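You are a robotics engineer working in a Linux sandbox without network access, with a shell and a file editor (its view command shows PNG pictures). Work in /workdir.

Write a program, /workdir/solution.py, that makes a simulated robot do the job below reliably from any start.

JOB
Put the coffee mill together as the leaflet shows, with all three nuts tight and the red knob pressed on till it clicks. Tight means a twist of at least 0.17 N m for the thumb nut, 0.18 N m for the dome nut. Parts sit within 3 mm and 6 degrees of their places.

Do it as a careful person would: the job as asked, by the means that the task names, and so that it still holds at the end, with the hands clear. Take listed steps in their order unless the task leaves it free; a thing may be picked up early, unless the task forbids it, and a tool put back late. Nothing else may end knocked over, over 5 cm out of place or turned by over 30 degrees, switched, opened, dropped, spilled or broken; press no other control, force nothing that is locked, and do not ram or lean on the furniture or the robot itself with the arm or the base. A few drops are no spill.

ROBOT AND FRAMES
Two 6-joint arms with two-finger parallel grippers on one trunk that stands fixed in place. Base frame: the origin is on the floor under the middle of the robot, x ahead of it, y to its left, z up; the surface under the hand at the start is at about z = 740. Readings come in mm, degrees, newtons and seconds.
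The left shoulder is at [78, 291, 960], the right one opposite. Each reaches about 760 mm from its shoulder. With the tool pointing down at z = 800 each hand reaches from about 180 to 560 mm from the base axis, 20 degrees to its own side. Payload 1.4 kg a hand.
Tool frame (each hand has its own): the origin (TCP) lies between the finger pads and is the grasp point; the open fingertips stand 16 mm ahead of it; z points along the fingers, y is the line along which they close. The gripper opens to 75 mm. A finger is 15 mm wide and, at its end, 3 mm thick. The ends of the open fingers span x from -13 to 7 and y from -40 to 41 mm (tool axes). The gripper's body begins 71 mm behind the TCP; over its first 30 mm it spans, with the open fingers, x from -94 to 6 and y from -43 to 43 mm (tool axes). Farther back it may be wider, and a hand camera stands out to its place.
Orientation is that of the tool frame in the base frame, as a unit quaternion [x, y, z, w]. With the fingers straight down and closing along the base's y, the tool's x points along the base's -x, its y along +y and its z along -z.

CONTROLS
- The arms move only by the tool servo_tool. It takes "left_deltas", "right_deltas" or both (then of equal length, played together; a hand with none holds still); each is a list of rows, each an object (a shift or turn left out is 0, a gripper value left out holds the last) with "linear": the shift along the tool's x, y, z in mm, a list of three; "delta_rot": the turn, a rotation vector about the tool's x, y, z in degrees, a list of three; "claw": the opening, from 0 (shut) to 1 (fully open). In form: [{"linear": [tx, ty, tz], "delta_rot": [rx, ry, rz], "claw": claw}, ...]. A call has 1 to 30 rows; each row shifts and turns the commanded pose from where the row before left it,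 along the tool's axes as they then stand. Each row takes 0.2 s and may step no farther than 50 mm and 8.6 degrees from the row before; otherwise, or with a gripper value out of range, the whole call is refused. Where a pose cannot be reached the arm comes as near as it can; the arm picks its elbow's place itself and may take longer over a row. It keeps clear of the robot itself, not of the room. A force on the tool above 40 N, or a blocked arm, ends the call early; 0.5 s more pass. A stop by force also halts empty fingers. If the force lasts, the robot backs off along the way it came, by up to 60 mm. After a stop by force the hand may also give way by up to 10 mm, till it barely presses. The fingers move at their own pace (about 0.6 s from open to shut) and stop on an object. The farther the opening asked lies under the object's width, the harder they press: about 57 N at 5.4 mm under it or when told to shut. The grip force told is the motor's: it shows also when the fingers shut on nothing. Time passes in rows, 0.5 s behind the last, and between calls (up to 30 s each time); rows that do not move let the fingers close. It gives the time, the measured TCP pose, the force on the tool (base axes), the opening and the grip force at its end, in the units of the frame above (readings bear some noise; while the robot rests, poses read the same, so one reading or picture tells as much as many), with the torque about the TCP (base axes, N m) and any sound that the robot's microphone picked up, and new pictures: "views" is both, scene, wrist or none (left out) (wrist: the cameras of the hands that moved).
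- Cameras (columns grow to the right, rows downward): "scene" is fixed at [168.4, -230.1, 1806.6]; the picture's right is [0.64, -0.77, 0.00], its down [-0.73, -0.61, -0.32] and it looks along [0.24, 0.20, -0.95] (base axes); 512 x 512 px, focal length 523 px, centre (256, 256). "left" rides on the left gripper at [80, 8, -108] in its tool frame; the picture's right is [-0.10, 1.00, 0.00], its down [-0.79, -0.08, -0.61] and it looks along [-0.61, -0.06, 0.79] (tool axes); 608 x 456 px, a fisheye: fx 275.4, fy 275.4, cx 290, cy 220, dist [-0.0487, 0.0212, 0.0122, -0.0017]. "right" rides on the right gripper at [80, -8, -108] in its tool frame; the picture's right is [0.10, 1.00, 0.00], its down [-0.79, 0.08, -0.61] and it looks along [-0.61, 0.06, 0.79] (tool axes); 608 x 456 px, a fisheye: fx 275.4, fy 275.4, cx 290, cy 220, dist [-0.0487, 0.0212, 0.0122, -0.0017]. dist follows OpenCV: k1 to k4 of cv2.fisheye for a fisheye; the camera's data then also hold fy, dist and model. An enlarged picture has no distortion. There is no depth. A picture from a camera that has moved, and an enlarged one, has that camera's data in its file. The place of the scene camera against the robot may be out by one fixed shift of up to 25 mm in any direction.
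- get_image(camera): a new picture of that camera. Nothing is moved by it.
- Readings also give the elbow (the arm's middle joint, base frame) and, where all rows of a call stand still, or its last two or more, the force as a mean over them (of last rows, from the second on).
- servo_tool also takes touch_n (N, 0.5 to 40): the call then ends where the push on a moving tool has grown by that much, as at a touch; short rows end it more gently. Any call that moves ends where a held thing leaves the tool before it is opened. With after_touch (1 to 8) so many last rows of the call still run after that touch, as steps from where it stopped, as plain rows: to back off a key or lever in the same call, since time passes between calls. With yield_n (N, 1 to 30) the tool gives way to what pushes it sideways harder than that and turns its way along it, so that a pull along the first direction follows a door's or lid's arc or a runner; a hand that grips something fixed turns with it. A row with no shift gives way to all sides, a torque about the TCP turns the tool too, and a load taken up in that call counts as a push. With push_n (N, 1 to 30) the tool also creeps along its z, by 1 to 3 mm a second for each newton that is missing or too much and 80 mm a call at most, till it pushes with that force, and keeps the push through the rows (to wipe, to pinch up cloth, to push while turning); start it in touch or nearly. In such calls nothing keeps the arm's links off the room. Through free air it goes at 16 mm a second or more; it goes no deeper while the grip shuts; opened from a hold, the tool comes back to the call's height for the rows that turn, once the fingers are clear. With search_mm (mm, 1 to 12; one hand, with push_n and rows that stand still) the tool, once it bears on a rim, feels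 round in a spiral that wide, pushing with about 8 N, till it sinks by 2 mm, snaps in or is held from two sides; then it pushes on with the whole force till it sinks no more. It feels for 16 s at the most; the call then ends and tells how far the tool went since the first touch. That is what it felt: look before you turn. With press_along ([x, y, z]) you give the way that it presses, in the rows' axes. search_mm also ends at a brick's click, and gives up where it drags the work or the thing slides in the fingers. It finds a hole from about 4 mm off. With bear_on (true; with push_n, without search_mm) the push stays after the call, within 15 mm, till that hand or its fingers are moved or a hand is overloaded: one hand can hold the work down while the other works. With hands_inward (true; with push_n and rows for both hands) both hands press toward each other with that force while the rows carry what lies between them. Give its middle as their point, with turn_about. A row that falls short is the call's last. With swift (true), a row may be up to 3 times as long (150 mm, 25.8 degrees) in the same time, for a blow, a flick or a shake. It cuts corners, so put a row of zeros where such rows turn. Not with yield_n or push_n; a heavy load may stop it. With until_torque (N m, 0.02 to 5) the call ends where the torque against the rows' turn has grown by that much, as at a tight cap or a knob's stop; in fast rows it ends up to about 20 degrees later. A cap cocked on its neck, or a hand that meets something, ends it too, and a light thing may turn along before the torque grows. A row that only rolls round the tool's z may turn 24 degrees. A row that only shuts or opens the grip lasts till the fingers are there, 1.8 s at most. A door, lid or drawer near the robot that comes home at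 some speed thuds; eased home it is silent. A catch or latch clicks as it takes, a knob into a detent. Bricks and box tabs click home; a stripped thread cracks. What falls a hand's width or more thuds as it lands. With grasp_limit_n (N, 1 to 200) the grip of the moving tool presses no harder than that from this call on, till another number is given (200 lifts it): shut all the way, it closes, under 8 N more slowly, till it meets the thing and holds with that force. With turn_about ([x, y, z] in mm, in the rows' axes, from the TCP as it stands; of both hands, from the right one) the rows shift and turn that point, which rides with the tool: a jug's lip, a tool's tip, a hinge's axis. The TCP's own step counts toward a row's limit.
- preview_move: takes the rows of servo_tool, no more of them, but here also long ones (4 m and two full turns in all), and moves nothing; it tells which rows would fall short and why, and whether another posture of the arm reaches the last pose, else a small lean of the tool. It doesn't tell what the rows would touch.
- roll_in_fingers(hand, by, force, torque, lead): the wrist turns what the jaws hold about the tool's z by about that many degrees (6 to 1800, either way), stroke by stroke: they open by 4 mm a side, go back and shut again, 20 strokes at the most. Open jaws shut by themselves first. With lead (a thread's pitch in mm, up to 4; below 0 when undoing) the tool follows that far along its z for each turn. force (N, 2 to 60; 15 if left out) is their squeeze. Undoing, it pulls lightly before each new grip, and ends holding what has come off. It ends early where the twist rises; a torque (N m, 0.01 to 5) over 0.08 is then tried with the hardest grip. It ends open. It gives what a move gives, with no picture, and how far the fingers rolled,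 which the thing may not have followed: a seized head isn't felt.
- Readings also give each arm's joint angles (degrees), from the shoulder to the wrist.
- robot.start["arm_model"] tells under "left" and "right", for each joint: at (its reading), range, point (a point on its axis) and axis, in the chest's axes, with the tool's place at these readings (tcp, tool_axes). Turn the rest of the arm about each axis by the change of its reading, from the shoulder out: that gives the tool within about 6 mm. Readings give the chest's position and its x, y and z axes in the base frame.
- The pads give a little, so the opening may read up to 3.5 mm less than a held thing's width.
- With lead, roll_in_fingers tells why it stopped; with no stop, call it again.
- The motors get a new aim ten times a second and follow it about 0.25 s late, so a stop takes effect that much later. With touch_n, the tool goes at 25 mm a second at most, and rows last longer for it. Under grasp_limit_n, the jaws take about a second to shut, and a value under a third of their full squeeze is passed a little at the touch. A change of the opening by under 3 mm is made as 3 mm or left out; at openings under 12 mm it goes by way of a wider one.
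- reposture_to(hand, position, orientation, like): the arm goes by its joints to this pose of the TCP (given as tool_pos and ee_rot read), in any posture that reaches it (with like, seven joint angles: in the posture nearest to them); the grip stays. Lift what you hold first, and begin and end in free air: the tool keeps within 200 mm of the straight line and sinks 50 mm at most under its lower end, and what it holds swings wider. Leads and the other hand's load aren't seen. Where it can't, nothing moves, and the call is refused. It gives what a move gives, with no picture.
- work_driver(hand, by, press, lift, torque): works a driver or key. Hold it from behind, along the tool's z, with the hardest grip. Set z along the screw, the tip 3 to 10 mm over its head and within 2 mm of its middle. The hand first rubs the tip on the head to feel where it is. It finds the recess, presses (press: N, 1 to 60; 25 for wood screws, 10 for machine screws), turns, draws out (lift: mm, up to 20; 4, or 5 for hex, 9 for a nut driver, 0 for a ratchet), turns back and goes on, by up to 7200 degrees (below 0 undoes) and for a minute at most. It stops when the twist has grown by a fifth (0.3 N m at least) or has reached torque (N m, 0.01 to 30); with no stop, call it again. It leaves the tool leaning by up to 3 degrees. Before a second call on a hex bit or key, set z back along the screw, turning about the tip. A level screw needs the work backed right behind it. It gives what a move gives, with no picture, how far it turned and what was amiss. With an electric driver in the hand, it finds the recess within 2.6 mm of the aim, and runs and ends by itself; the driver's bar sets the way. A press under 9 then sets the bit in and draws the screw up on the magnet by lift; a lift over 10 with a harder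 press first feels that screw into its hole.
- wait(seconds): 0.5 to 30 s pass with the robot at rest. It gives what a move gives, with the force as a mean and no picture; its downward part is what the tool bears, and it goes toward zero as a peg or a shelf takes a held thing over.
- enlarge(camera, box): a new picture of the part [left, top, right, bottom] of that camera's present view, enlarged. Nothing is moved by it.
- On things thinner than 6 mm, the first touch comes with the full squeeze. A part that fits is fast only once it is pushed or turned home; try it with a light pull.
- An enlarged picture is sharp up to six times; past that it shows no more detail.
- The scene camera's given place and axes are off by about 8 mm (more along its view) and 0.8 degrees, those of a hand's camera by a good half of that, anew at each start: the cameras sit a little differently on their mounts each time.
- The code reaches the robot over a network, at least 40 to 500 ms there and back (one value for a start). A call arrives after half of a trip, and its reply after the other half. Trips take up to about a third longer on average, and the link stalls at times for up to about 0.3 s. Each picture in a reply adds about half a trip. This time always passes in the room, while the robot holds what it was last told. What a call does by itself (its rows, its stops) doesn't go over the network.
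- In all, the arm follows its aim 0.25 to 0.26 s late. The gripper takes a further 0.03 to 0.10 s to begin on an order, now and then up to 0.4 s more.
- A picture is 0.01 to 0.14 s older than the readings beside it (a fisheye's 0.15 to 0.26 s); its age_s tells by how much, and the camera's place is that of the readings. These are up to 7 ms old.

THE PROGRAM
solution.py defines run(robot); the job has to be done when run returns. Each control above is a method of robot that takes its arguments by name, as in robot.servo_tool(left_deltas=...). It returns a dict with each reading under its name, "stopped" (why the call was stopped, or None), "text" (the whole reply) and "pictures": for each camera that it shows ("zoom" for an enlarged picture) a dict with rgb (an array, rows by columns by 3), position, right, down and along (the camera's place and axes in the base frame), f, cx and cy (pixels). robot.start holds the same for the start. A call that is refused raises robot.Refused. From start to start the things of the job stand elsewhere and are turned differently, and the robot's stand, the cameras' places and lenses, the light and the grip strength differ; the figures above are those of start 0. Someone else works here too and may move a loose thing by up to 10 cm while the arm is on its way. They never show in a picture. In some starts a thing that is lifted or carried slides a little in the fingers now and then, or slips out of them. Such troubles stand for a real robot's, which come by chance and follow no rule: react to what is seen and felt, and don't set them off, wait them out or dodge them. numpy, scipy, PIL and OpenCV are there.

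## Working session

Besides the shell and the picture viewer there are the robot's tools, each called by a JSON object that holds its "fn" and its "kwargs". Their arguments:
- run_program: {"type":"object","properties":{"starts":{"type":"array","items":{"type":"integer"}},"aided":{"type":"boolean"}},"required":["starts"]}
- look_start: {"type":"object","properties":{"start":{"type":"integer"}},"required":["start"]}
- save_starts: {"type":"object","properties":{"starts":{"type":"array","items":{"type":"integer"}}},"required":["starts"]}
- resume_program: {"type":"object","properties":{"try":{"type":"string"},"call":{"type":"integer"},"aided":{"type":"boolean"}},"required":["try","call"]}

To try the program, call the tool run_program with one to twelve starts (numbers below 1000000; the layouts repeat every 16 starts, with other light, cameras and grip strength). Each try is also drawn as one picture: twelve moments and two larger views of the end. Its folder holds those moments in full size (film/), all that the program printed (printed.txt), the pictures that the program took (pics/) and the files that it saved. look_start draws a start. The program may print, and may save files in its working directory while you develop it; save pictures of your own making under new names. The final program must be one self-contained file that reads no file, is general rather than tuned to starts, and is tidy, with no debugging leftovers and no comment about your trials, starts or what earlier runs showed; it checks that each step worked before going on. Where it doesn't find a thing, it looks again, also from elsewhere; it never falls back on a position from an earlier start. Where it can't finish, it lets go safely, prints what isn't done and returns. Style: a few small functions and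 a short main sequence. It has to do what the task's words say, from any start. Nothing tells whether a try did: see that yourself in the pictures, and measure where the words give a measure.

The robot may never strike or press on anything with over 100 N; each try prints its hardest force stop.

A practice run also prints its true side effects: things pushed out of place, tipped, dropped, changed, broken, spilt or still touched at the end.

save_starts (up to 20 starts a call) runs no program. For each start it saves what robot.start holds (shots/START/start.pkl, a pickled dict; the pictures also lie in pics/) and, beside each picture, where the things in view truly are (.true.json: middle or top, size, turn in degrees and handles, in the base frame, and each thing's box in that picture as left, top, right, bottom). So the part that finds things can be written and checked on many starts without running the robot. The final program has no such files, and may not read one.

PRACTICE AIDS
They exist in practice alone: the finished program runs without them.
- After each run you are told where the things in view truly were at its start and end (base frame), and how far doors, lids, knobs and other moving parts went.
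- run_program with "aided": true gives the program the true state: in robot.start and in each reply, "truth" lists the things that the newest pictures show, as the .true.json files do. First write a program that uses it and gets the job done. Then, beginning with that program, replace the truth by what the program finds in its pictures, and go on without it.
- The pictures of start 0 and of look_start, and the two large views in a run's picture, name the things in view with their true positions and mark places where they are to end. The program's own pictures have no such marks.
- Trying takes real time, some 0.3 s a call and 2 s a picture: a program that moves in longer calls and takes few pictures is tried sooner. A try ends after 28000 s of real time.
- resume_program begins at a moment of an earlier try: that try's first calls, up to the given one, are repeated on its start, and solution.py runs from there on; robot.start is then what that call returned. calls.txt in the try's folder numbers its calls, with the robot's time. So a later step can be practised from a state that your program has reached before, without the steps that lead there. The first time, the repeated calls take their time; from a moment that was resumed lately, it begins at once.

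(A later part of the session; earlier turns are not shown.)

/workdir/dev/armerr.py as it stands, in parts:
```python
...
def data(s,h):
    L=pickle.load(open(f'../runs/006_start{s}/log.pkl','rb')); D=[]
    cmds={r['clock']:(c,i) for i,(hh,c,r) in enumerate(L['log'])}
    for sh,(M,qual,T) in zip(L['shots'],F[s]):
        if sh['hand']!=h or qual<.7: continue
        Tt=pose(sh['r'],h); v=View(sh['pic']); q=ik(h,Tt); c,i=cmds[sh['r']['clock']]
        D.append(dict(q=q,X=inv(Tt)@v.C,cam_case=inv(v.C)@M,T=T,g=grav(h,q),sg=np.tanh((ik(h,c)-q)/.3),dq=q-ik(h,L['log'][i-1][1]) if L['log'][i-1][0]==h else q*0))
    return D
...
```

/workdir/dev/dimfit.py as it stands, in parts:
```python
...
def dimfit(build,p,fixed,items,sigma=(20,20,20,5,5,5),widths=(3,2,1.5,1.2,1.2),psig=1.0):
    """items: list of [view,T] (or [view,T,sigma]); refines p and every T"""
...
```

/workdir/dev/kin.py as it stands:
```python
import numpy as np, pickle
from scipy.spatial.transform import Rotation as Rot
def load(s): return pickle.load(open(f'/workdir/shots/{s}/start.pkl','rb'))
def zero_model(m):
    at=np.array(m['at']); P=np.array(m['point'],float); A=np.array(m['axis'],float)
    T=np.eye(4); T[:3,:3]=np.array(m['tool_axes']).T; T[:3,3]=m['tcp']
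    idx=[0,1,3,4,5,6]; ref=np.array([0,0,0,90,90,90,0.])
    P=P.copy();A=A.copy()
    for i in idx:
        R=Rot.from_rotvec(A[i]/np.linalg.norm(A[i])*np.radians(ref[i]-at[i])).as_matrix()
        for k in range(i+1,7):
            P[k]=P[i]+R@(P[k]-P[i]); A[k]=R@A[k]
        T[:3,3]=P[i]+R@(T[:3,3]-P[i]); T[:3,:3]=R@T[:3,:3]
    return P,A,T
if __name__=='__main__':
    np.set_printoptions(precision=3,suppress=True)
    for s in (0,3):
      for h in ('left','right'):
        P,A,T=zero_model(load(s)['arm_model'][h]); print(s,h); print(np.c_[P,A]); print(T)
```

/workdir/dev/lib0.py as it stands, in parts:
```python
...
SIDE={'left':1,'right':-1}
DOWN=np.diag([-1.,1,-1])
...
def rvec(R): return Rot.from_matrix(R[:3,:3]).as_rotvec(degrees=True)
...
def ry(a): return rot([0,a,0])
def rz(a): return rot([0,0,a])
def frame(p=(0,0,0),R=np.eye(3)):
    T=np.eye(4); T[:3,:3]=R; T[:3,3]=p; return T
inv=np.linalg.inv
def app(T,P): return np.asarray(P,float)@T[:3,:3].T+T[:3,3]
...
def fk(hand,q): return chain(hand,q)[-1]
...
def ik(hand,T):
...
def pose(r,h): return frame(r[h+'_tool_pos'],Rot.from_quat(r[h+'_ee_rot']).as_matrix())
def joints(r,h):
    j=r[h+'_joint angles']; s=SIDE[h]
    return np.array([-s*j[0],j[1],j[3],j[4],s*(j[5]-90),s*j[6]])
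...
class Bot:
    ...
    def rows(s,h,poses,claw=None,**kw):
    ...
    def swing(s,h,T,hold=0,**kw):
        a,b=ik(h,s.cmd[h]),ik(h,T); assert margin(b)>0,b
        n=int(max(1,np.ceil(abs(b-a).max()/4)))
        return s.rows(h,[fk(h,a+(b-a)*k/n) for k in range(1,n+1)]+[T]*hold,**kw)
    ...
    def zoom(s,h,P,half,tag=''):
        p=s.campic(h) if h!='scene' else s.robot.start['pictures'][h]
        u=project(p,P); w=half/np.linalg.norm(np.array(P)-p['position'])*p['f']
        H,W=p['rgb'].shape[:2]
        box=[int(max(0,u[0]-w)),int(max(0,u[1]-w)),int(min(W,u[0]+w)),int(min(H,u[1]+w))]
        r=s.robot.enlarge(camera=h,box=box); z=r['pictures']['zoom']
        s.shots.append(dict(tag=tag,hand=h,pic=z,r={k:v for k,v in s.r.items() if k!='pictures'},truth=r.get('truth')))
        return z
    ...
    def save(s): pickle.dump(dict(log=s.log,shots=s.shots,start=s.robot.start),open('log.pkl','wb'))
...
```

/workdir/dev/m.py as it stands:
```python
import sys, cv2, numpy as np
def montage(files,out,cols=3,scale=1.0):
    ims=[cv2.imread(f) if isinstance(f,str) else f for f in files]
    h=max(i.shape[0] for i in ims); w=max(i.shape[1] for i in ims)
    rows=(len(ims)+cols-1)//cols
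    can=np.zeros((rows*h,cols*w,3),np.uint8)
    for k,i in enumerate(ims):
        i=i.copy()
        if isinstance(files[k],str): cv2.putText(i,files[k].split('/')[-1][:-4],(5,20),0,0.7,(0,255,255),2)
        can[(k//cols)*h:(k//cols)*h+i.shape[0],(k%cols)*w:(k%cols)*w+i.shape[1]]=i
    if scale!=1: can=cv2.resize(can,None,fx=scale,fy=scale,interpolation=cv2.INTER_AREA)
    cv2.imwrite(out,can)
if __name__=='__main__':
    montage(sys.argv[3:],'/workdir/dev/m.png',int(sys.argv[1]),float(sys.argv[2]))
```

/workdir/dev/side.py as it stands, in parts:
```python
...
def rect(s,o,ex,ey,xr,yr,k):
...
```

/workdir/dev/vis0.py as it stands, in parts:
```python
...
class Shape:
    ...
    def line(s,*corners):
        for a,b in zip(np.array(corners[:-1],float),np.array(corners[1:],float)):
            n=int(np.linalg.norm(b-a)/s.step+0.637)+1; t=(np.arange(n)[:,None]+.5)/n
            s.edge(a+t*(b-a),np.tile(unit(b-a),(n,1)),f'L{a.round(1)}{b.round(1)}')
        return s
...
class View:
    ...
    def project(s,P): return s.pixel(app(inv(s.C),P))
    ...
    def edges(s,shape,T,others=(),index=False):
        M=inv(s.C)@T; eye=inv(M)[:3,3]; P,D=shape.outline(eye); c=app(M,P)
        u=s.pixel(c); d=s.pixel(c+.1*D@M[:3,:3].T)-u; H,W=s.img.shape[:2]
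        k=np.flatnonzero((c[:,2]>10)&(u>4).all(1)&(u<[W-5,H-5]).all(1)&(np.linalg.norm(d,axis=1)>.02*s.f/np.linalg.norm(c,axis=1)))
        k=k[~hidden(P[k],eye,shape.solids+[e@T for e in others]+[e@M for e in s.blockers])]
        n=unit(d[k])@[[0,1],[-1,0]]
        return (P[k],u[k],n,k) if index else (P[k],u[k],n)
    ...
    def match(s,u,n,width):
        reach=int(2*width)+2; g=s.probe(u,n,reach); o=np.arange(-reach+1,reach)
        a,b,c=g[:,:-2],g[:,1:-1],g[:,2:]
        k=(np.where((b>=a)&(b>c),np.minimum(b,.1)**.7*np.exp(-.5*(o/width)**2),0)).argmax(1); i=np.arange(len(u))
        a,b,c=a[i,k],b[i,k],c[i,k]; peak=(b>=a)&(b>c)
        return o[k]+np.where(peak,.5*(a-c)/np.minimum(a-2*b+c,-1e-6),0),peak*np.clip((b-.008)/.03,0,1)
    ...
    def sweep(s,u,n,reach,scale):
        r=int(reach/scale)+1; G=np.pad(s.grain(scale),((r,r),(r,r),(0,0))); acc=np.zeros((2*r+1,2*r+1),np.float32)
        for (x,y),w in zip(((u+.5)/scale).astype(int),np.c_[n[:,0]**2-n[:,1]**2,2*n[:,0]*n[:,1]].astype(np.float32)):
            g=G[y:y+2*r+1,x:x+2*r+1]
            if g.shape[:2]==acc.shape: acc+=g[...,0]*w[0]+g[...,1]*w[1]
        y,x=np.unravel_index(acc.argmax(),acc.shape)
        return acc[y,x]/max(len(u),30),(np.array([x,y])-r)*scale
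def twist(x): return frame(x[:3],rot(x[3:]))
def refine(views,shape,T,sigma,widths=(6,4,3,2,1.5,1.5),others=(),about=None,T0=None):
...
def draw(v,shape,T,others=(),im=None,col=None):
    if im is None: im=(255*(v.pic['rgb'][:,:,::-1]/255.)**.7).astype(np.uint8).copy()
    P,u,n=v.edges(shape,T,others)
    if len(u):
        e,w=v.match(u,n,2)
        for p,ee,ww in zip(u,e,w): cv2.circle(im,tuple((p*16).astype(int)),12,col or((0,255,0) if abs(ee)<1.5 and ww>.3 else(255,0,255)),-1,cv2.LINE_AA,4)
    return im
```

```bash
cd /workdir/dev; cat > t.py <<'EOF'
from armerr import *
def fkx(h,q,x,use):
    T=frame([60,300*SIDE[h],960]); 
    if 'B' in use: T=T@twist(x[36:42])
    T=T@frame(R=rz(q[0])); i=0
    for p,R in (([20,0,0],ry(q[1])),([0,0,264],ry(q[2]-90)),([245,0,60],ry(q[3]-90)),([0,0,-74],rx(q[4])),([0,0,0],rz(q[5]))):
        T=T@frame(p)
        if 'L' in use: T=T@frame(x[42+3*i:45+3*i])
        if 'A' in use: T=T@frame(R=rot(x[57+3*i:60+3*i]))
        T=T@frame(R=R); i+=1
    return T@frame([-44,0,-166.3],DOWN)
def model(h,d,x,use):
    q=d['q']+x[:6]
    if 'g' in use: q=q+x[18:24]*d['g']
    if 'b' in use: q=q+x[24:30]*d['sg']
    if 's' in use: q=q+x[30:36]*(d['q']-[0,20,90,60,0,0])/50
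    return fkx(h,q,x,use)@d['X']@twist(x[6:12])
for s,h in ((0,'left'),(1,'left'),(1,'right'),(8,'left'),(8,'right')):
        D=data(s,h); print(s,h,len(D))
        for use in ('gb','gbk','gbB','gbL','gbA','gbs','gbkz'):
            def f(x,prior=True):
                o=[]
                for d in D:
                    cc=d['cam_case']@frame([0,0,100])
                    if 'k' in use: cc=cc.copy(); cc[:3,3]*=1+x[72]/100
                    E=inv(d['T']@twist(x[12:18])@frame([0,0,100+(x[73] if 'z' in use else 0)]))@model(h,d,x,use)@cc; o.append(np.r_[E[:3,3],rvec(E)*3])
                o=np.array(o)
                return np.r_[o.ravel(),x[:6]/5,x[6:12]/[5,5,5,1,1,1],x[12:18]/[.4,.4,.1,.02,.02,.4],x[18:]/4] if prior else o
            x=least_squares(f,np.zeros(74),loss='soft_l1',max_nfev=8).x
            o=f(x,False); print('  %4s'%use,'rms',np.sqrt((o**2).mean(0))/[1,1,1,3,3,3], x[72:] if 'k' in use else x[36:42] if 'B' in use else x[30:36] if 's' in use else '')
EOF
time python3 t.py
```

```text
0 left 22
    gb rms [0.59 0.66 1.12 0.49 0.23 0.14] 
   gbk rms [0.91 0.95 1.6  0.44 0.17 0.14] [-0.59  0.  ]
   gbB rms [0.7  0.73 0.93 0.4  0.18 0.11] [-0.76  0.43 -0.44  0.11 -0.86  0.11]
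   gbL rms [0.59 0.65 0.97 0.44 0.3  0.14] 
   gbA rms [0.74 0.64 1.5  0.6  0.25 0.15] 
   gbs rms [0.78 0.87 1.15 0.54 0.3  0.18] [ 0.01  0.62 -0.48 -0.37 -0.84  0.28]
  gbkz rms [0.92 0.96 1.61 0.44 0.17 0.14] [-0.6   0.43]
1 left 21
    gb rms [1.79 1.05 0.87 0.22 0.26 0.13] 
   gbk rms [0.75 0.82 0.77 0.2  0.27 0.14] [3.28 0.  ]
   gbB rms [0.86 0.72 0.55 0.14 0.13 0.1 ] [ 3.06 -1.39 -1.28  0.36 -1.21  0.65]
   gbL rms [1.28 1.02 0.79 0.17 0.2  0.14] 
   gbA rms [1.14 1.11 0.99 0.2  0.19 0.16] 
   gbs rms [1.33 0.74 0.71 0.2  0.28 0.25] [-0.71 -0.97 -1.01  0.25 -0.19 -0.11]
  gbkz rms [0.75 0.81 0.77 0.2  0.27 0.14] [3.27 0.3 ]
1 right 22
    gb rms [1.73 2.5  1.4  1.03 0.37 0.53] 
   gbk rms [1.69 2.46 1.41 0.98 0.34 0.49] [0.01 0.  ]
   gbB rms [1.66 2.38 1.41 0.89 0.35 0.48] [-0.08 -0.02 -0.05 -0.05 -0.13 -0.  ]
   gbL rms [1.73 2.48 1.4  1.   0.37 0.53] 
   gbA rms [1.55 1.27 1.08 0.35 0.24 0.38] 
   gbs rms [1.7  2.36 1.36 1.   0.36 0.58] [ 0.02  0.09 -0.12 -0.04 -0.26 -0.  ]
  gbkz rms [1.73 2.51 1.39 1.02 0.37 0.53] [0.01 0.04]
8 left 20
    gb rms [4.31 2.81 1.56 2.1  0.86 1.85] 
   gbk rms [4.06 2.64 1.46 2.   0.77 1.73] [0. 0.]
   gbB rms [4.   2.62 1.48 1.9  0.7  1.74] [ 0.01  0.01  0.01  0.13 -0.16  0.04]
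   gbL rms [4.04 2.63 1.46 2.   0.78 1.72] 
   gbA rms [2.84 2.58 2.12 1.15 0.4  0.2 ] 
   gbs rms [3.84 2.48 1.42 2.01 0.79 1.78] [-0.11  0.   -0.05  0.03  0.03 -0.03]
  gbkz rms [4.06 2.64 1.46 2.   0.77 1.73] [ 0.   -0.01]
8 right 22
    gb rms [2.2  2.51 1.87 0.45 0.35 0.3 ] 
   gbk rms [1.33 1.58 1.56 0.39 0.27 0.17] [1.31 0.  ]
   gbB rms [1.9  2.42 1.76 0.41 0.31 0.2 ] [ 0.42  0.08  0.07  0.13 -0.29 -0.79]
   gbL rms [2.16 2.54 1.82 0.45 0.36 0.28] 
   gbA rms [1.07 1.32 1.49 0.3  0.25 0.13] 
   gbs rms [1.44 1.6  1.36 0.44 0.24 0.31] [-0.36 -0.63 -1.04 -0.16  0.89  0.07]
  gbkz rms [1.33 1.57 1.56 0.39 0.27 0.17] [ 1.32 -0.22]
real	1m13.098s
user	1m30.836s
sys	0m0.319s
```

```bash
cd /workdir/dev; sed -i 's/^def rot(v):.*/def rot(v): return cv2.Rodrigues(np.radians(np.array(v,float)))[0]/; s/^def rvec(R):.*/def rvec(R): return np.degrees(cv2.Rodrigues(np.ascontiguousarray(R[:3,:3]))[0].ravel()) if np.trace(R[:3,:3])<2.99 else np.degrees(np.array([R[2,1]-R[1,2],R[0,2]-R[2,0],R[1,0]-R[0,1]])\/2)/' lib0.py
python3 - <<'EOF'
s=open('t.py').read()
s=s.replace("x=least_squares(f,np.zeros(74),loss='soft_l1',max_nfev=8).x","""x=np.zeros(74); act=list(range(30))+[i for c,r in dict(s=range(30,36),B=range(36,42),L=range(42,57),A=range(57,72),k=[72],z=[73]).items() if c in use for i in r]
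            for it in range(3):
                r=f(x); J=np.stack([(f(x+np.eye(74)[i]*1e-3)-r)/1e-3 for i in act],1); x[act]-=np.linalg.lstsq(J,r,rcond=None)[0]""").replace("'gbkz'","'gbBA','gbBL'")
open('t.py','w').write(s)
EOF
time python3 t.py
```

```text
0 left 22
    gb rms [0.66 0.52 1.08 0.32 0.27 0.15] 
   gbk rms [0.61 0.52 1.04 0.32 0.27 0.15] [0.39 0.  ]
   gbB rms [0.46 0.53 0.49 0.16 0.13 0.08] [-3.48  0.24 -2.74  0.27 -1.2   0.17]
   gbL rms [0.47 0.43 0.9  0.18 0.2  0.14] 
   gbA rms [0.54 0.5  1.11 0.27 0.22 0.07] 
   gbs rms [0.44 0.49 0.96 0.3  0.27 0.15] [-0.02  0.39 -0.7  -0.51 -0.98  0.11]
  gbBA rms [0.41 0.37 0.46 0.14 0.11 0.07] [-3.12 -0.35 -0.31  0.31 -1.3   0.05]
  gbBL rms [0.37 0.28 0.26 0.11 0.09 0.07] [-1.81 -1.42 -0.62  0.38 -1.11  0.15]
1 left 21
    gb rms [1.61 1.02 0.81 0.24 0.27 0.11] 
   gbk rms [0.75 0.75 0.71 0.21 0.27 0.12] [3.1 0. ]
   gbB rms [0.39 0.49 0.47 0.11 0.09 0.09] [ 7.94 -0.61 -1.43  0.11 -1.49  0.29]
   gbL rms [1.25 1.02 0.63 0.17 0.2  0.13] 
   gbA rms [1.12 1.04 0.9  0.17 0.2  0.13] 
   gbs rms [1.15 0.76 0.7  0.23 0.29 0.25] [-0.78  0.09 -1.03  0.23 -0.91 -0.08]
  gbBA rms [0.34 0.48 0.35 0.11 0.09 0.08] [ 8.55 -0.54 -0.76  0.1  -1.34 -0.05]
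  gbBL rms [0.32 0.42 0.23 0.1  0.07 0.08] [ 8.52 -1.12 -0.4   0.12 -1.33  0.32]
1 right 22
    gb rms [1.51 1.11 0.7  0.24 0.15 0.32] 
   gbk rms [0.92 1.01 0.61 0.22 0.16 0.32] [1.84 0.  ]
   gbB rms [1.27 1.13 0.67 0.15 0.14 0.31] [-0.6   0.05 -4.75  0.45 -1.21  0.28]
   gbL rms [1.13 0.94 0.59 0.13 0.14 0.3 ] 
   gbA rms [1.   0.98 0.67 0.14 0.15 0.25] 
   gbs rms [0.93 1.   0.62 0.25 0.18 0.24] [-0.92 -0.42 -1.   -0.04 -0.01 -0.07]
  gbBA rms [0.96 1.   0.62 0.13 0.14 0.24] [ 1.21 -1.18 -1.98  0.06 -0.57  1.86]
  gbBL rms [0.92 0.88 0.56 0.1  0.13 0.3 ] [ 2.07  3.28 -0.97  0.7  -0.9   0.21]
8 left 20
    gb rms [1.34 1.65 1.02 0.29 0.29 0.12] 
   gbk rms [0.6  0.67 0.98 0.29 0.26 0.12] [2.24 0.  ]
   gbB rms [0.58 0.63 0.51 0.13 0.15 0.07] [ 5.46 -6.66 -4.78 -0.19 -1.39  0.17]
   gbL rms [1.39 1.37 0.98 0.21 0.24 0.14] 
   gbA rms [1.34 1.35 1.09 0.27 0.21 0.11] 
   gbs rms [0.63 0.72 0.91 0.3  0.31 0.27] [-1.05 -0.19 -0.4  -0.33 -1.49 -0.2 ]
  gbBA rms [0.54 0.43 0.44 0.11 0.14 0.07] [ 5.62 -6.51 -2.26 -0.33 -1.46  0.25]
  gbBL rms [0.41 0.39 0.18 0.09 0.12 0.06] [ 6.5  -7.86 -1.42 -0.15 -1.33  0.18]
8 right 22
    gb rms [0.83 1.56 1.08 0.4  0.29 0.17] 
   gbk rms [0.74 0.74 0.96 0.38 0.32 0.14] [1.96 0.  ]
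   gbB rms [0.45 0.52 0.78 0.19 0.21 0.07] [ 9.62 -3.6  -2.5  -0.24 -1.32 -0.32]
   gbL rms [0.65 1.51 0.82 0.35 0.23 0.18] 
   gbA rms [0.87 1.24 1.24 0.3  0.24 0.13] 
   gbs rms [0.77 1.12 0.93 0.4  0.29 0.25] [-0.37  0.78 -0.85 -0.17  1.9  -0.12]
  gbBA rms [0.45 0.49 0.71 0.19 0.19 0.08] [ 9.96 -3.25 -2.04 -0.46 -1.09  0.35]
  gbBL rms [0.37 0.32 0.56 0.19 0.19 0.07] [10.01 -2.71 -1.9  -0.22 -1.22 -0.34]
real	0m18.536s
user	0m18.299s
sys	0m0.170s
```

```bash
cd /workdir
cat > solution.py <<'EOF'
import sys; sys.path.insert(0,'/workdir/dev')
from lib0 import *
def run(robot):
    b=Bot(robot); sc=robot.start['pictures']['scene']
    if sc['position'][2]<1105:
        b.swing('right',fk('right',[-40,-20,100,80,0,0]))
        p=np.array([330,250,950.]); d=p-sc['position']; az=np.degrees(np.arctan2(d[1],d[0])); el=np.degrees(np.arctan2(-d[2],np.hypot(*d[:2])))
        A=frame(p,rz(az)@ry(el))
        for yaw,claw in ((90,0),(0,1),(0,0)):
            T=A@frame(R=rz(yaw)@DOWN); print(ik('left',T))
            b.swing('left',T,claw=claw,hold=5); b.zoom('scene',app(T,[-20,0,-60]),130,'big'); b.zoom('scene',app(T,[0,0,-10]),50,'tip')
        b.swing('left',pose(robot.start,'left'))
    for h in SIDE:
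        for claw in (1,.5,0):
            b.rows(h,[b.cmd[h]]*5,claw=claw)
            b.zoom(h,app(pose(b.r,h),[0,0,-5]),58 if claw else 30,'own')
    b.save()
EOF
```

```text
(no output)
```

{"fn": "run_program", "kwargs": {"starts": [2]}}

```text
start 2: the program ran to its end; ended at 41 s after 23 calls; force stops 0; side effects: none; picture: runs/007_start2/film.png
truly, at the start (base frame, mm): mill case middle [454.0, 24.0, 796.0], turned -83.0 degrees; grounds drawer middle [259.0, 181.0, 763.0], turned -85.0 degrees; burr spindle middle [220.0, -63.0, 797.0], turned -16.0 degrees; ring burr middle [489.0, 172.0, 751.0], turned 156.0 degrees; copper hopper middle [398.0, 248.0, 763.0], turned -92.0 degrees; bearing bush middle [269.0, -99.0, 754.0], turned -97.0 degrees; hopper lid middle [488.0, 255.0, 747.0], turned -88.0 degrees; notched collar middle [279.0, -246.0, 744.0], turned -56.0 degrees; mill crank middle [319.0, -8.0, 753.0], turned 81.0 degrees; thumb nut middle [381.0, -122.0, 747.0], turned 22.0 degrees; thumb nut middle [342.0, -221.0, 747.0], turned -153.0 degrees; dome nut middle [229.0, -168.0, 749.0], turned 111.0 degrees; crank knob middle [522.0, -268.0, 753.0], turned 50.0 degrees; spindle rest middle [485.0, -128.0, 750.0], turned 90.0 degrees; coffee mill leaflet middle [651.0, 76.0, 873.0], turned -91.0 degrees; dark bar middle [252.0, 485.0, 748.0], turned -90.0 degrees
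truly, at the end (base frame, mm): mill case middle [454.0, 24.0, 796.0], turned -83.0 degrees; grounds drawer middle [259.0, 181.0, 763.0], turned -85.0 degrees; burr spindle middle [220.0, -63.0, 797.0], turned -16.0 degrees; ring burr middle [489.0, 172.0, 751.0], turned 156.0 degrees; copper hopper middle [398.0, 248.0, 763.0], turned -92.0 degrees; bearing bush middle [269.0, -99.0, 754.0], turned -97.0 degrees; hopper lid middle [488.0, 255.0, 747.0], turned -88.0 degrees; notched collar middle [279.0, -246.0, 744.0], turned -56.0 degrees; mill crank middle [319.0, -8.0, 753.0], turned 81.0 degrees; thumb nut middle [381.0, -122.0, 747.0], turned 22.0 degrees; thumb nut middle [342.0, -221.0, 747.0], turned -153.0 degrees; dome nut middle [229.0, -168.0, 749.0], turned 111.0 degrees; crank knob middle [522.0, -268.0, 753.0], turned 50.0 degrees; coffee mill leaflet middle [651.0, 76.0, 873.0], turned -91.0 degrees; dark bar middle [252.0, 485.0, 748.0], turned -90.0 degrees; dark bar middle [202.0, 485.0, 748.0], turned -90.0 degrees
[-10.5   16.84  93.41  79.49  10.37  43.67]
[-20.97  18.14  94.27  79.05   8.44 -35.91]
[-20.97  18.14  94.27  79.05   8.44 -35.91]
```

```bash
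cd /workdir/dev; cat > t.py <<'EOF'
from side import *
L=pickle.load(open('../runs/007_start2/log.pkl','rb')); S=L['shots']
can=np.zeros((1330,1900,3),np.uint8)
def put(im,x,y): can[y:y+im.shape[0],x:x+im.shape[1]]=im
def pl(i,ax,xr,yr,k):
    T=pose(S[i]['r'],'left'); return rect(S[i],T[:3,3],T[:3,ax],-T[:3,2],xr,yr,k)
put(pl(0,0,(-125,115),(-35,180),3.2),0,0); put(pl(1,0,(-45,30),(-32,48),8.5),770,0); put(pl(2,1,(-75,75),(-35,180),3.2),1415,0)
for j,i in enumerate((6,8,9)):
    put((255*(S[i]['pic']['rgb'][::-1,::-1,::-1]/255.)**.55).astype(np.uint8),j*615,705)
cv2.imwrite('m.png',can)
EOF
python3 t.py
```

```text
(no output)
```

View /workdir/dev/m.png

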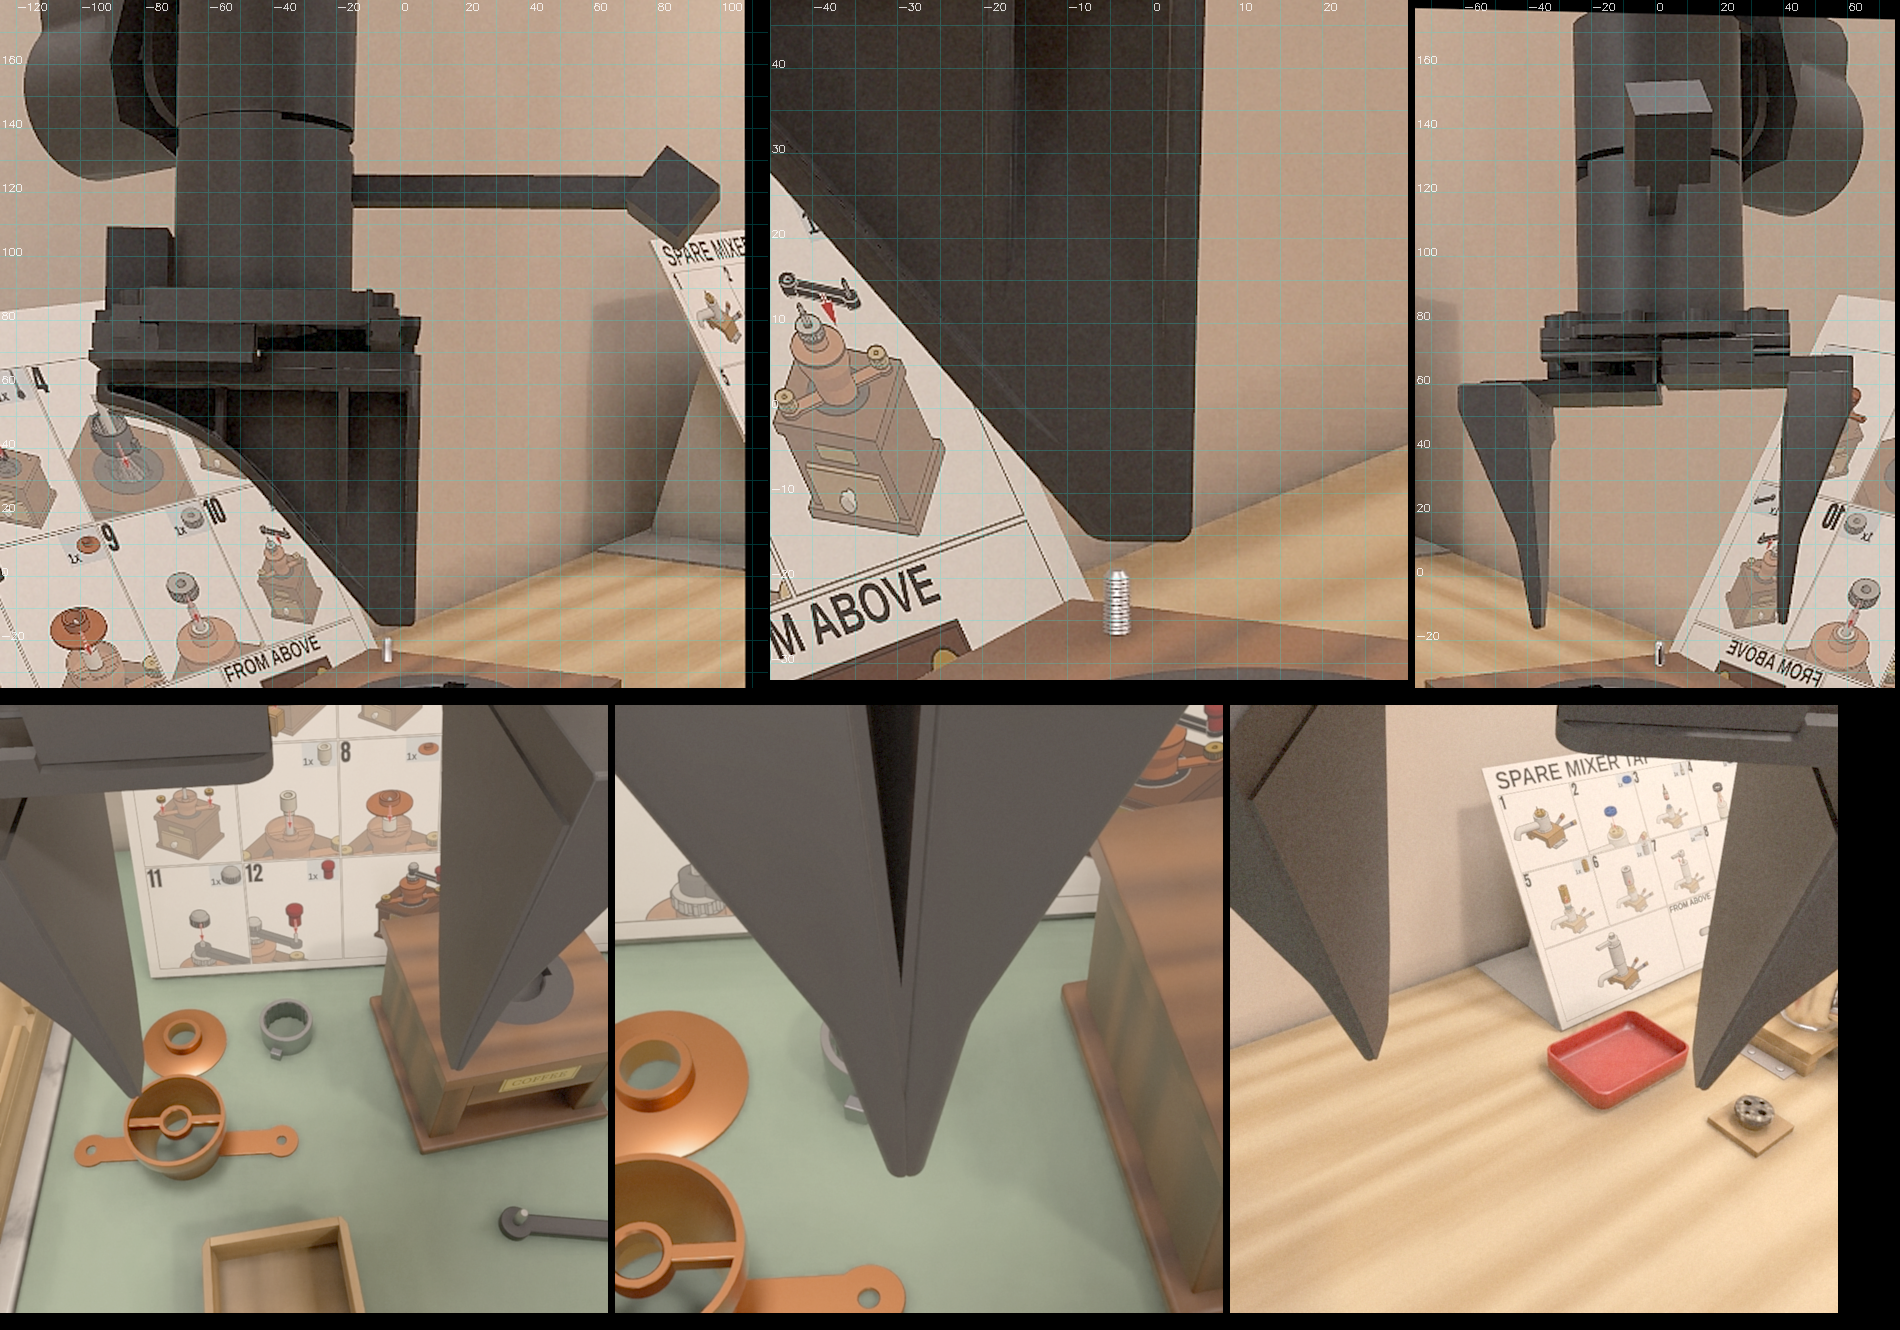

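```bash
cd /workdir/dev; cat > t.py <<'EOF'
from dimfit import *
import kin
from m import montage
for s in (0,8):
  L=pickle.load(open(f'../runs/006_start{s}/log.pkl','rb'))
  for h in SIDE:
    X=[inv(pose(sh['r'],h))@View(sh['pic']).C for sh in L['shots'] if sh['hand']==h]
    Y=[inv(fk(h,joints(sh['r'],h)))@View(sh['pic']).C for sh in L['shots'] if sh['hand']==h]
    for X in X,Y:
      a=np.array([np.r_[x[:3,3],rvec(x)] for x in X]); print(s,h,a.mean(0),a.std(0))
def fingers(p,w=75):
    s=Shape(1.5)
    for g in(1,-1):
        y=lambda d:g*(w/2+d)
        s.line([6.5,y(p['t0']),14.5],[6.5,y(p['t1']),p['zk']],[6.5,y(p['t2']),-30])
        s.line([p['b0'],y(p['i0']),14],[p['b1'],y(p['i1']),-20])
        s.line([p['xt'],y(.6),16],[p['xt'],y(1.8),16])
    return s
P0=dict(t0=2.6,t1=7,zk=-7,t2=15,b0=-7.5,b1=-37,i0=0,i1=0,xt=5.5)
S=fingers(P0); items=[]; ims=[]
def lock(v,T):
    P,u,n=v.edges(S,T); sc,d=v.sweep(u,n,v.f*.1,2 if v.f>500 else 1)
    T=frame(v.C[:3,:3]@np.r_[d/v.f*135,0])@T
    return refine([v],S,T,[5,5,5,.3,.3,.3],np.array((4,3,2,1.5,1.5))*(1.5 if v.f>500 else 1),about=(80,0,-108))[0]
L=pickle.load(open('../runs/007_start2/log.pkl','rb')); T0=[]
for i in(6,9):
    sh=L['shots'][i]; v=View(sh['pic']); T=pose(sh['r'],sh['hand']); T0.append(T); items+=[[v,lock(v,T),(5,5,5,.3,.3,.3)]]
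for s in range(16):
    st=kin.load(s)
    for h in SIDE:
        v=View(st['pictures'][h]); T=pose(st,h); T0.append(T); items+=[[v,lock(v,T),(5,5,5,.3,.3,.3)]]
p=dimfit(fingers,P0,['i0'],items,widths=(2,2,1.5,1.2,1.2))
S=fingers(p); D=[]
for (v,T,_),t0 in zip(items,T0):
    T,q,H=refine([v],S,frame(T[:3,3],t0[:3,:3]),[5,5,5,.3,.3,.3],(3,2,1.5,1.2),about=(80,0,-108),T0=t0); d=inv(t0)@T; D.append(np.r_[d[:3,3],rvec(d),q])
    if len(ims)<3: ims.append(draw(v,S,T))
D=np.array(D); print(D[:8]); print(D.mean(0),D.std(0),D[:,6].min(),np.sqrt(np.diag(inv(H)))); montage(ims,'m.png',3,.8)
EOF
python3 t.py
```

```text
0 left [  79.73    8.72 -108.14  -28.42  -31.32   91.71] [0.65 0.33 0.35 0.03 0.07 0.05]
0 left [  79.75    8.72 -108.19  -28.46  -31.31   91.71] [0.57 0.36 0.41 0.05 0.06 0.05]
0 right [  79.97   -8.12 -108.64  -30.59  -27.67   81.09] [0.3  0.45 0.18 0.08 0.06 0.04]
0 right [  79.98   -8.07 -108.65  -30.6   -27.65   81.09] [0.25 0.39 0.19 0.05 0.06 0.05]
8 left [  79.99    7.09 -108.29  -28.44  -31.33   91.75] [0.45 0.34 0.31 0.05 0.06 0.04]
8 left [  79.97    7.03 -108.27  -28.41  -31.33   91.76] [0.42 0.32 0.34 0.06 0.05 0.05]
8 right [  79.23   -7.87 -107.98  -30.58  -27.69   81.1 ] [0.24 0.54 0.24 0.06 0.05 0.05]
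8 right [  79.26   -7.92 -107.98  -30.6   -27.69   81.09] [0.29 0.55 0.26 0.05 0.06 0.04]
t0=3.10±0.27 t1=7.20±0.26 zk=-8.98±0.67 t2=15.65±0.38 b0=-8.68±0.62 b1=-37.11±0.84 i1=1.09±0.24 xt=6.79±0.40 | res 0.23
[[-1.06 -0.47  4.22  0.03  0.04 -0.03  0.61]
 [-1.89  1.41 -0.2  -0.01 -0.01 -0.    0.62]
 [-5.22 -2.23 -0.47 -0.04 -0.06  0.03  0.94]
 [-3.54 -3.05 -2.02 -0.04 -0.05  0.07  0.97]
 [-3.12  1.11 -0.39 -0.03 -0.    0.01  0.7 ]
 [-2.45  2.15 -0.06  0.06 -0.02 -0.06  0.98]
 [ 2.84  1.79 -4.27  0.02  0.   -0.02  0.95]
 [-1.51 -3.39 -1.35  0.03 -0.01  0.03  0.72]]
[ 0.08 -0.13 -1.54  0.01 -0.01 -0.    0.88] [2.8  3.05 3.12 0.05 0.03 0.04 0.13] 0.6099662684369026 [0.64 0.81 1.17 0.29 0.29 0.29]
```

View /workdir/dev/m.png

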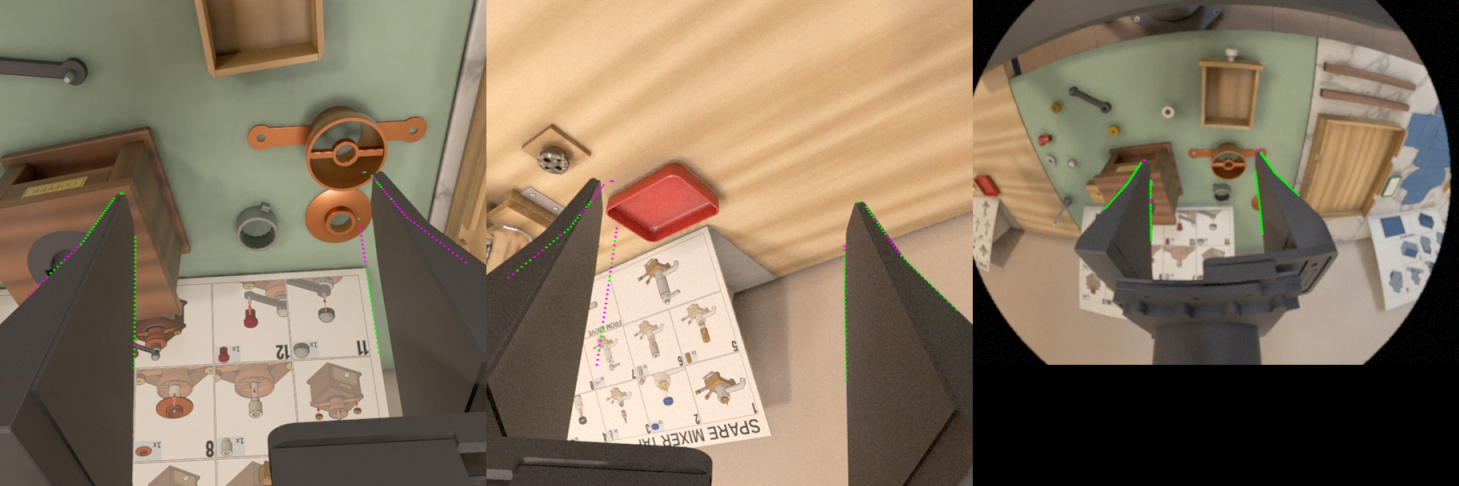

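```bash
cd /workdir/dev; python3 - <<'EOF'
s=open('t.py').read()
a=s.index('for s in (0,8)'); b=s.index('def fingers')
s=s[:a]+s[b:]
s=s.replace("""    P,u,n=v.edges(S,T); sc,d=v.sweep(u,n,v.f*.1,2 if v.f>500 else 1)
    T=frame(v.C[:3,:3]@np.r_[d/v.f*135,0])@T
""","""    c=[]
    for dz in range(-12,13,2):
        M=frame(v.C[:3,2]*dz)@T; P,u,n=v.edges(S,M); sc,d=v.sweep(u,n,v.f*.1,2 if v.f>500 else 1)
        c.append((sc,frame(v.C[:3,:3]@np.r_[d/v.f*135,0])@M))
    T=max(c,key=lambda a:a[0])[1]
""").replace("P0=dict(t0=2.6,t1=7,zk=-7,t2=15,b0=-7.5,b1=-37,i0=0,i1=0,xt=5.5)","P0=dict(t0=3.1,t1=7.2,zk=-9,t2=15.6,b0=-8.7,b1=-37,i0=0,i1=1,xt=6.5)")
s=s.replace("p=dimfit(fingers,P0,['i0'],items,widths=(2,2,1.5,1.2,1.2))","p=dimfit(fingers,P0,['i0','xt'],items,widths=(2,2,1.5,1.2,1.2),psig=3)")
open('t.py','w').write(s)
EOF
python3 t.py
```

```text
t0=2.80±0.22 t1=7.28±0.26 zk=-10.44±0.50 t2=15.41±0.22 b0=-8.88±0.79 b1=-37.42±1.26 i1=1.22±0.34 | res 0.14
[[ 2.92  1.89 -2.74 -0.05  0.08  0.03  0.93]
 [ 3.35 -1.43 -8.   -0.11 -0.04  0.07  0.97]
 [-5.03 -2.24 -0.03 -0.04 -0.05  0.03  0.94]
 [-3.33 -3.05 -1.61 -0.05 -0.04  0.07  0.97]
 [ 0.6  -0.37 -5.39 -0.06 -0.04  0.03  0.98]
 [-2.26  2.16  0.33  0.05 -0.01 -0.06  0.98]
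 [ 3.03  1.79 -3.86  0.01  0.01 -0.01  0.94]
 [ 3.09 -1.47 -8.17 -0.01 -0.04  0.03  0.96]]
[ 1.5  -0.1  -3.09 -0.   -0.01  0.    0.95] [3.03 2.8  3.17 0.06 0.03 0.04 0.03] 0.8714618900199197 [0.58 0.8  0.96 0.27 0.29 0.29]
```

View /workdir/dev/m.png

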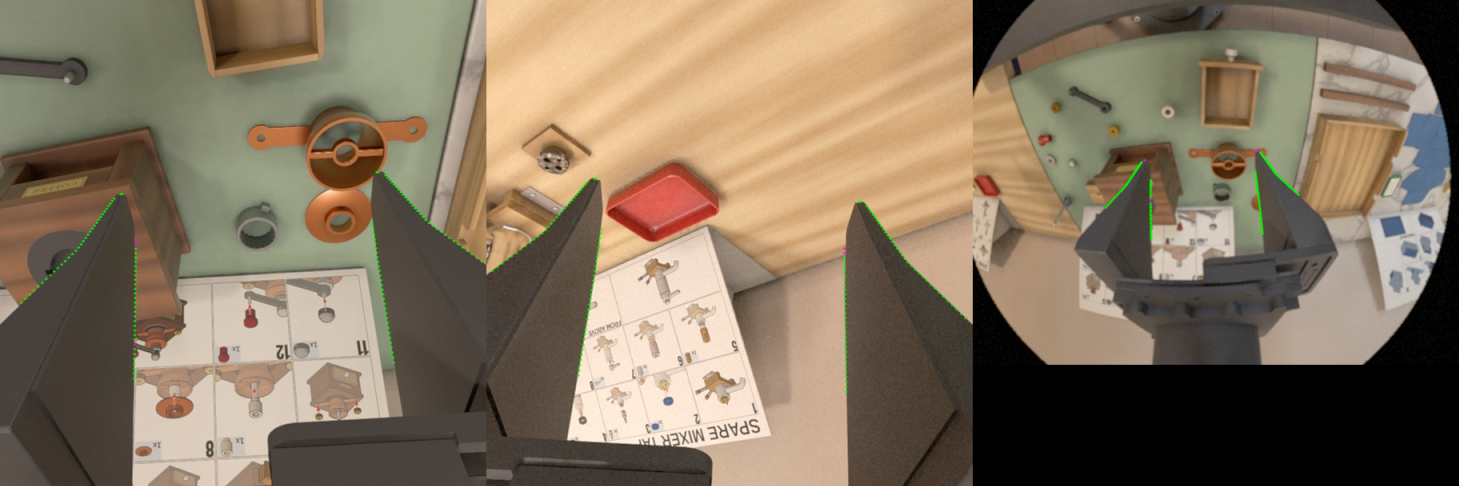

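```bash
cd /workdir/dev; cat > t2.py <<'EOF'
from vis0 import *
from scipy.optimize import least_squares
def fingers(p,w=75):
    s=Shape(1.5)
    for g in(1,-1):
        y=lambda d:g*(w/2+d+p['gap'])
        s.line([6.5,y(p['t0']),14.5],[6.5,y(p['t1']),p['zk']],[6.5,y(p['t2']),-30])
        if w>60: s.line([p['b0'],y(0),14],[p['b1'],y(p['i1']),-20])
        s.line([6.5,y(.6),16],[6.5,y(1.8),16])
    return s
P=dict(t0=2.8,t1=7.28,zk=-10.44,t2=15.41,b0=-8.88,b1=-37.42,i1=1.22,gap=0)
L=pickle.load(open('../runs/007_start2/log.pkl','rb'))
for ids,d0 in (((6,7,8),[2.92,1.89,-2.74]),((9,10,11),[3.35,-1.43,-8.])):
    h=L['shots'][ids[0]]['hand']; X=inv(pose(L['shots'][ids[0]]['r'],h))@View(L['shots'][ids[0]]['pic']).C
    V=[View(L['shots'][i]['pic'],X) for i in ids]; W=[L['shots'][i]['r'][h+'_grip_width'] for i in ids]; print(W)
    keys=list(P); x=np.r_[d0,0,0,0,[P[k] for k in keys]]; x0=x.copy()
    TT=lambda x: frame([80,0,-108])@twist(x[:6])@frame([-80,0,108])
    for width in (10,8,5,3,2,1.5,1.5):
        obs=[]
        for v,w in zip(V,W):
            Pt,u,n,idx=v.edges(fingers(dict(zip(keys,x[6:])),w),TT(x),index=True); e,wt=v.match(u,n,width); obs.append((idx,u+e[:,None]*n,n,wt))
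        def f(y):
            o=[((v.project(app(TT(y),fingers(dict(zip(keys,y[6:])),w).pts[idx]))-u)*n).sum(1)*wt for v,w,(idx,u,n,wt) in zip(V,W,obs)]
            return np.r_[np.concatenate(o),y[3:6]/.3,(y[6:]-x0[6:])/[1,1,1,1,1,1,1,5]]
        r=f(x); J=np.stack([(f(x+np.eye(len(x))[i]*1e-3)-r)/1e-3 for i in range(len(x))],1); k=1/(1+(r/width)**2)
        x=x-np.linalg.lstsq(J*k[:,None],r*k,rcond=None)[0]
    print(x[:6],dict(zip(keys,x[6:].round(2).tolist())),np.median(abs(f(x))))
EOF
python3 t2.py
```

```text
[74.9, 38.0, 0.0]
[ 5.11  3.   -5.39  0.24 -0.16  0.27] {'t0': 2.75, 't1': 7.21, 'zk': -11.25, 't2': 14.9, 'b0': -8.59, 'b1': -37.32, 'i1': 1.12, 'gap': -0.82} 0.3578268197207425
[74.9, 38.0, 0.0]
[ 6.1  -2.08 -9.85 -0.22 -0.51 -0.02] {'t0': 2.76, 't1': 7.22, 'zk': -10.98, 't2': 15.08, 'b0': -8.36, 'b1': -37.4, 'i1': 1.25, 'gap': -0.83} 0.31139412745381423
```

```bash
cd /workdir/dev; sed -i 's/(((6,7,8),/(((6,7),/; s/((9,10,11),/((9,10),/' t2.py; python3 t2.py
```

```text
[74.9, 38.0]
[ 3.19  3.01 -3.64  0.19  0.05  0.37] {'t0': 2.95, 't1': 7.29, 'zk': -10.54, 't2': 15.28, 'b0': -8.61, 'b1': -37.31, 'i1': 1.15, 'gap': -0.16} 0.17146465950780804
[74.9, 38.0]
[ 3.51 -1.61 -8.22 -0.18 -0.04  0.1 ] {'t0': 2.84, 't1': 7.29, 'zk': -10.43, 't2': 15.49, 'b0': -8.76, 'b1': -37.5, 'i1': 1.25, 'gap': 0.01} 0.08554244964151407
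```

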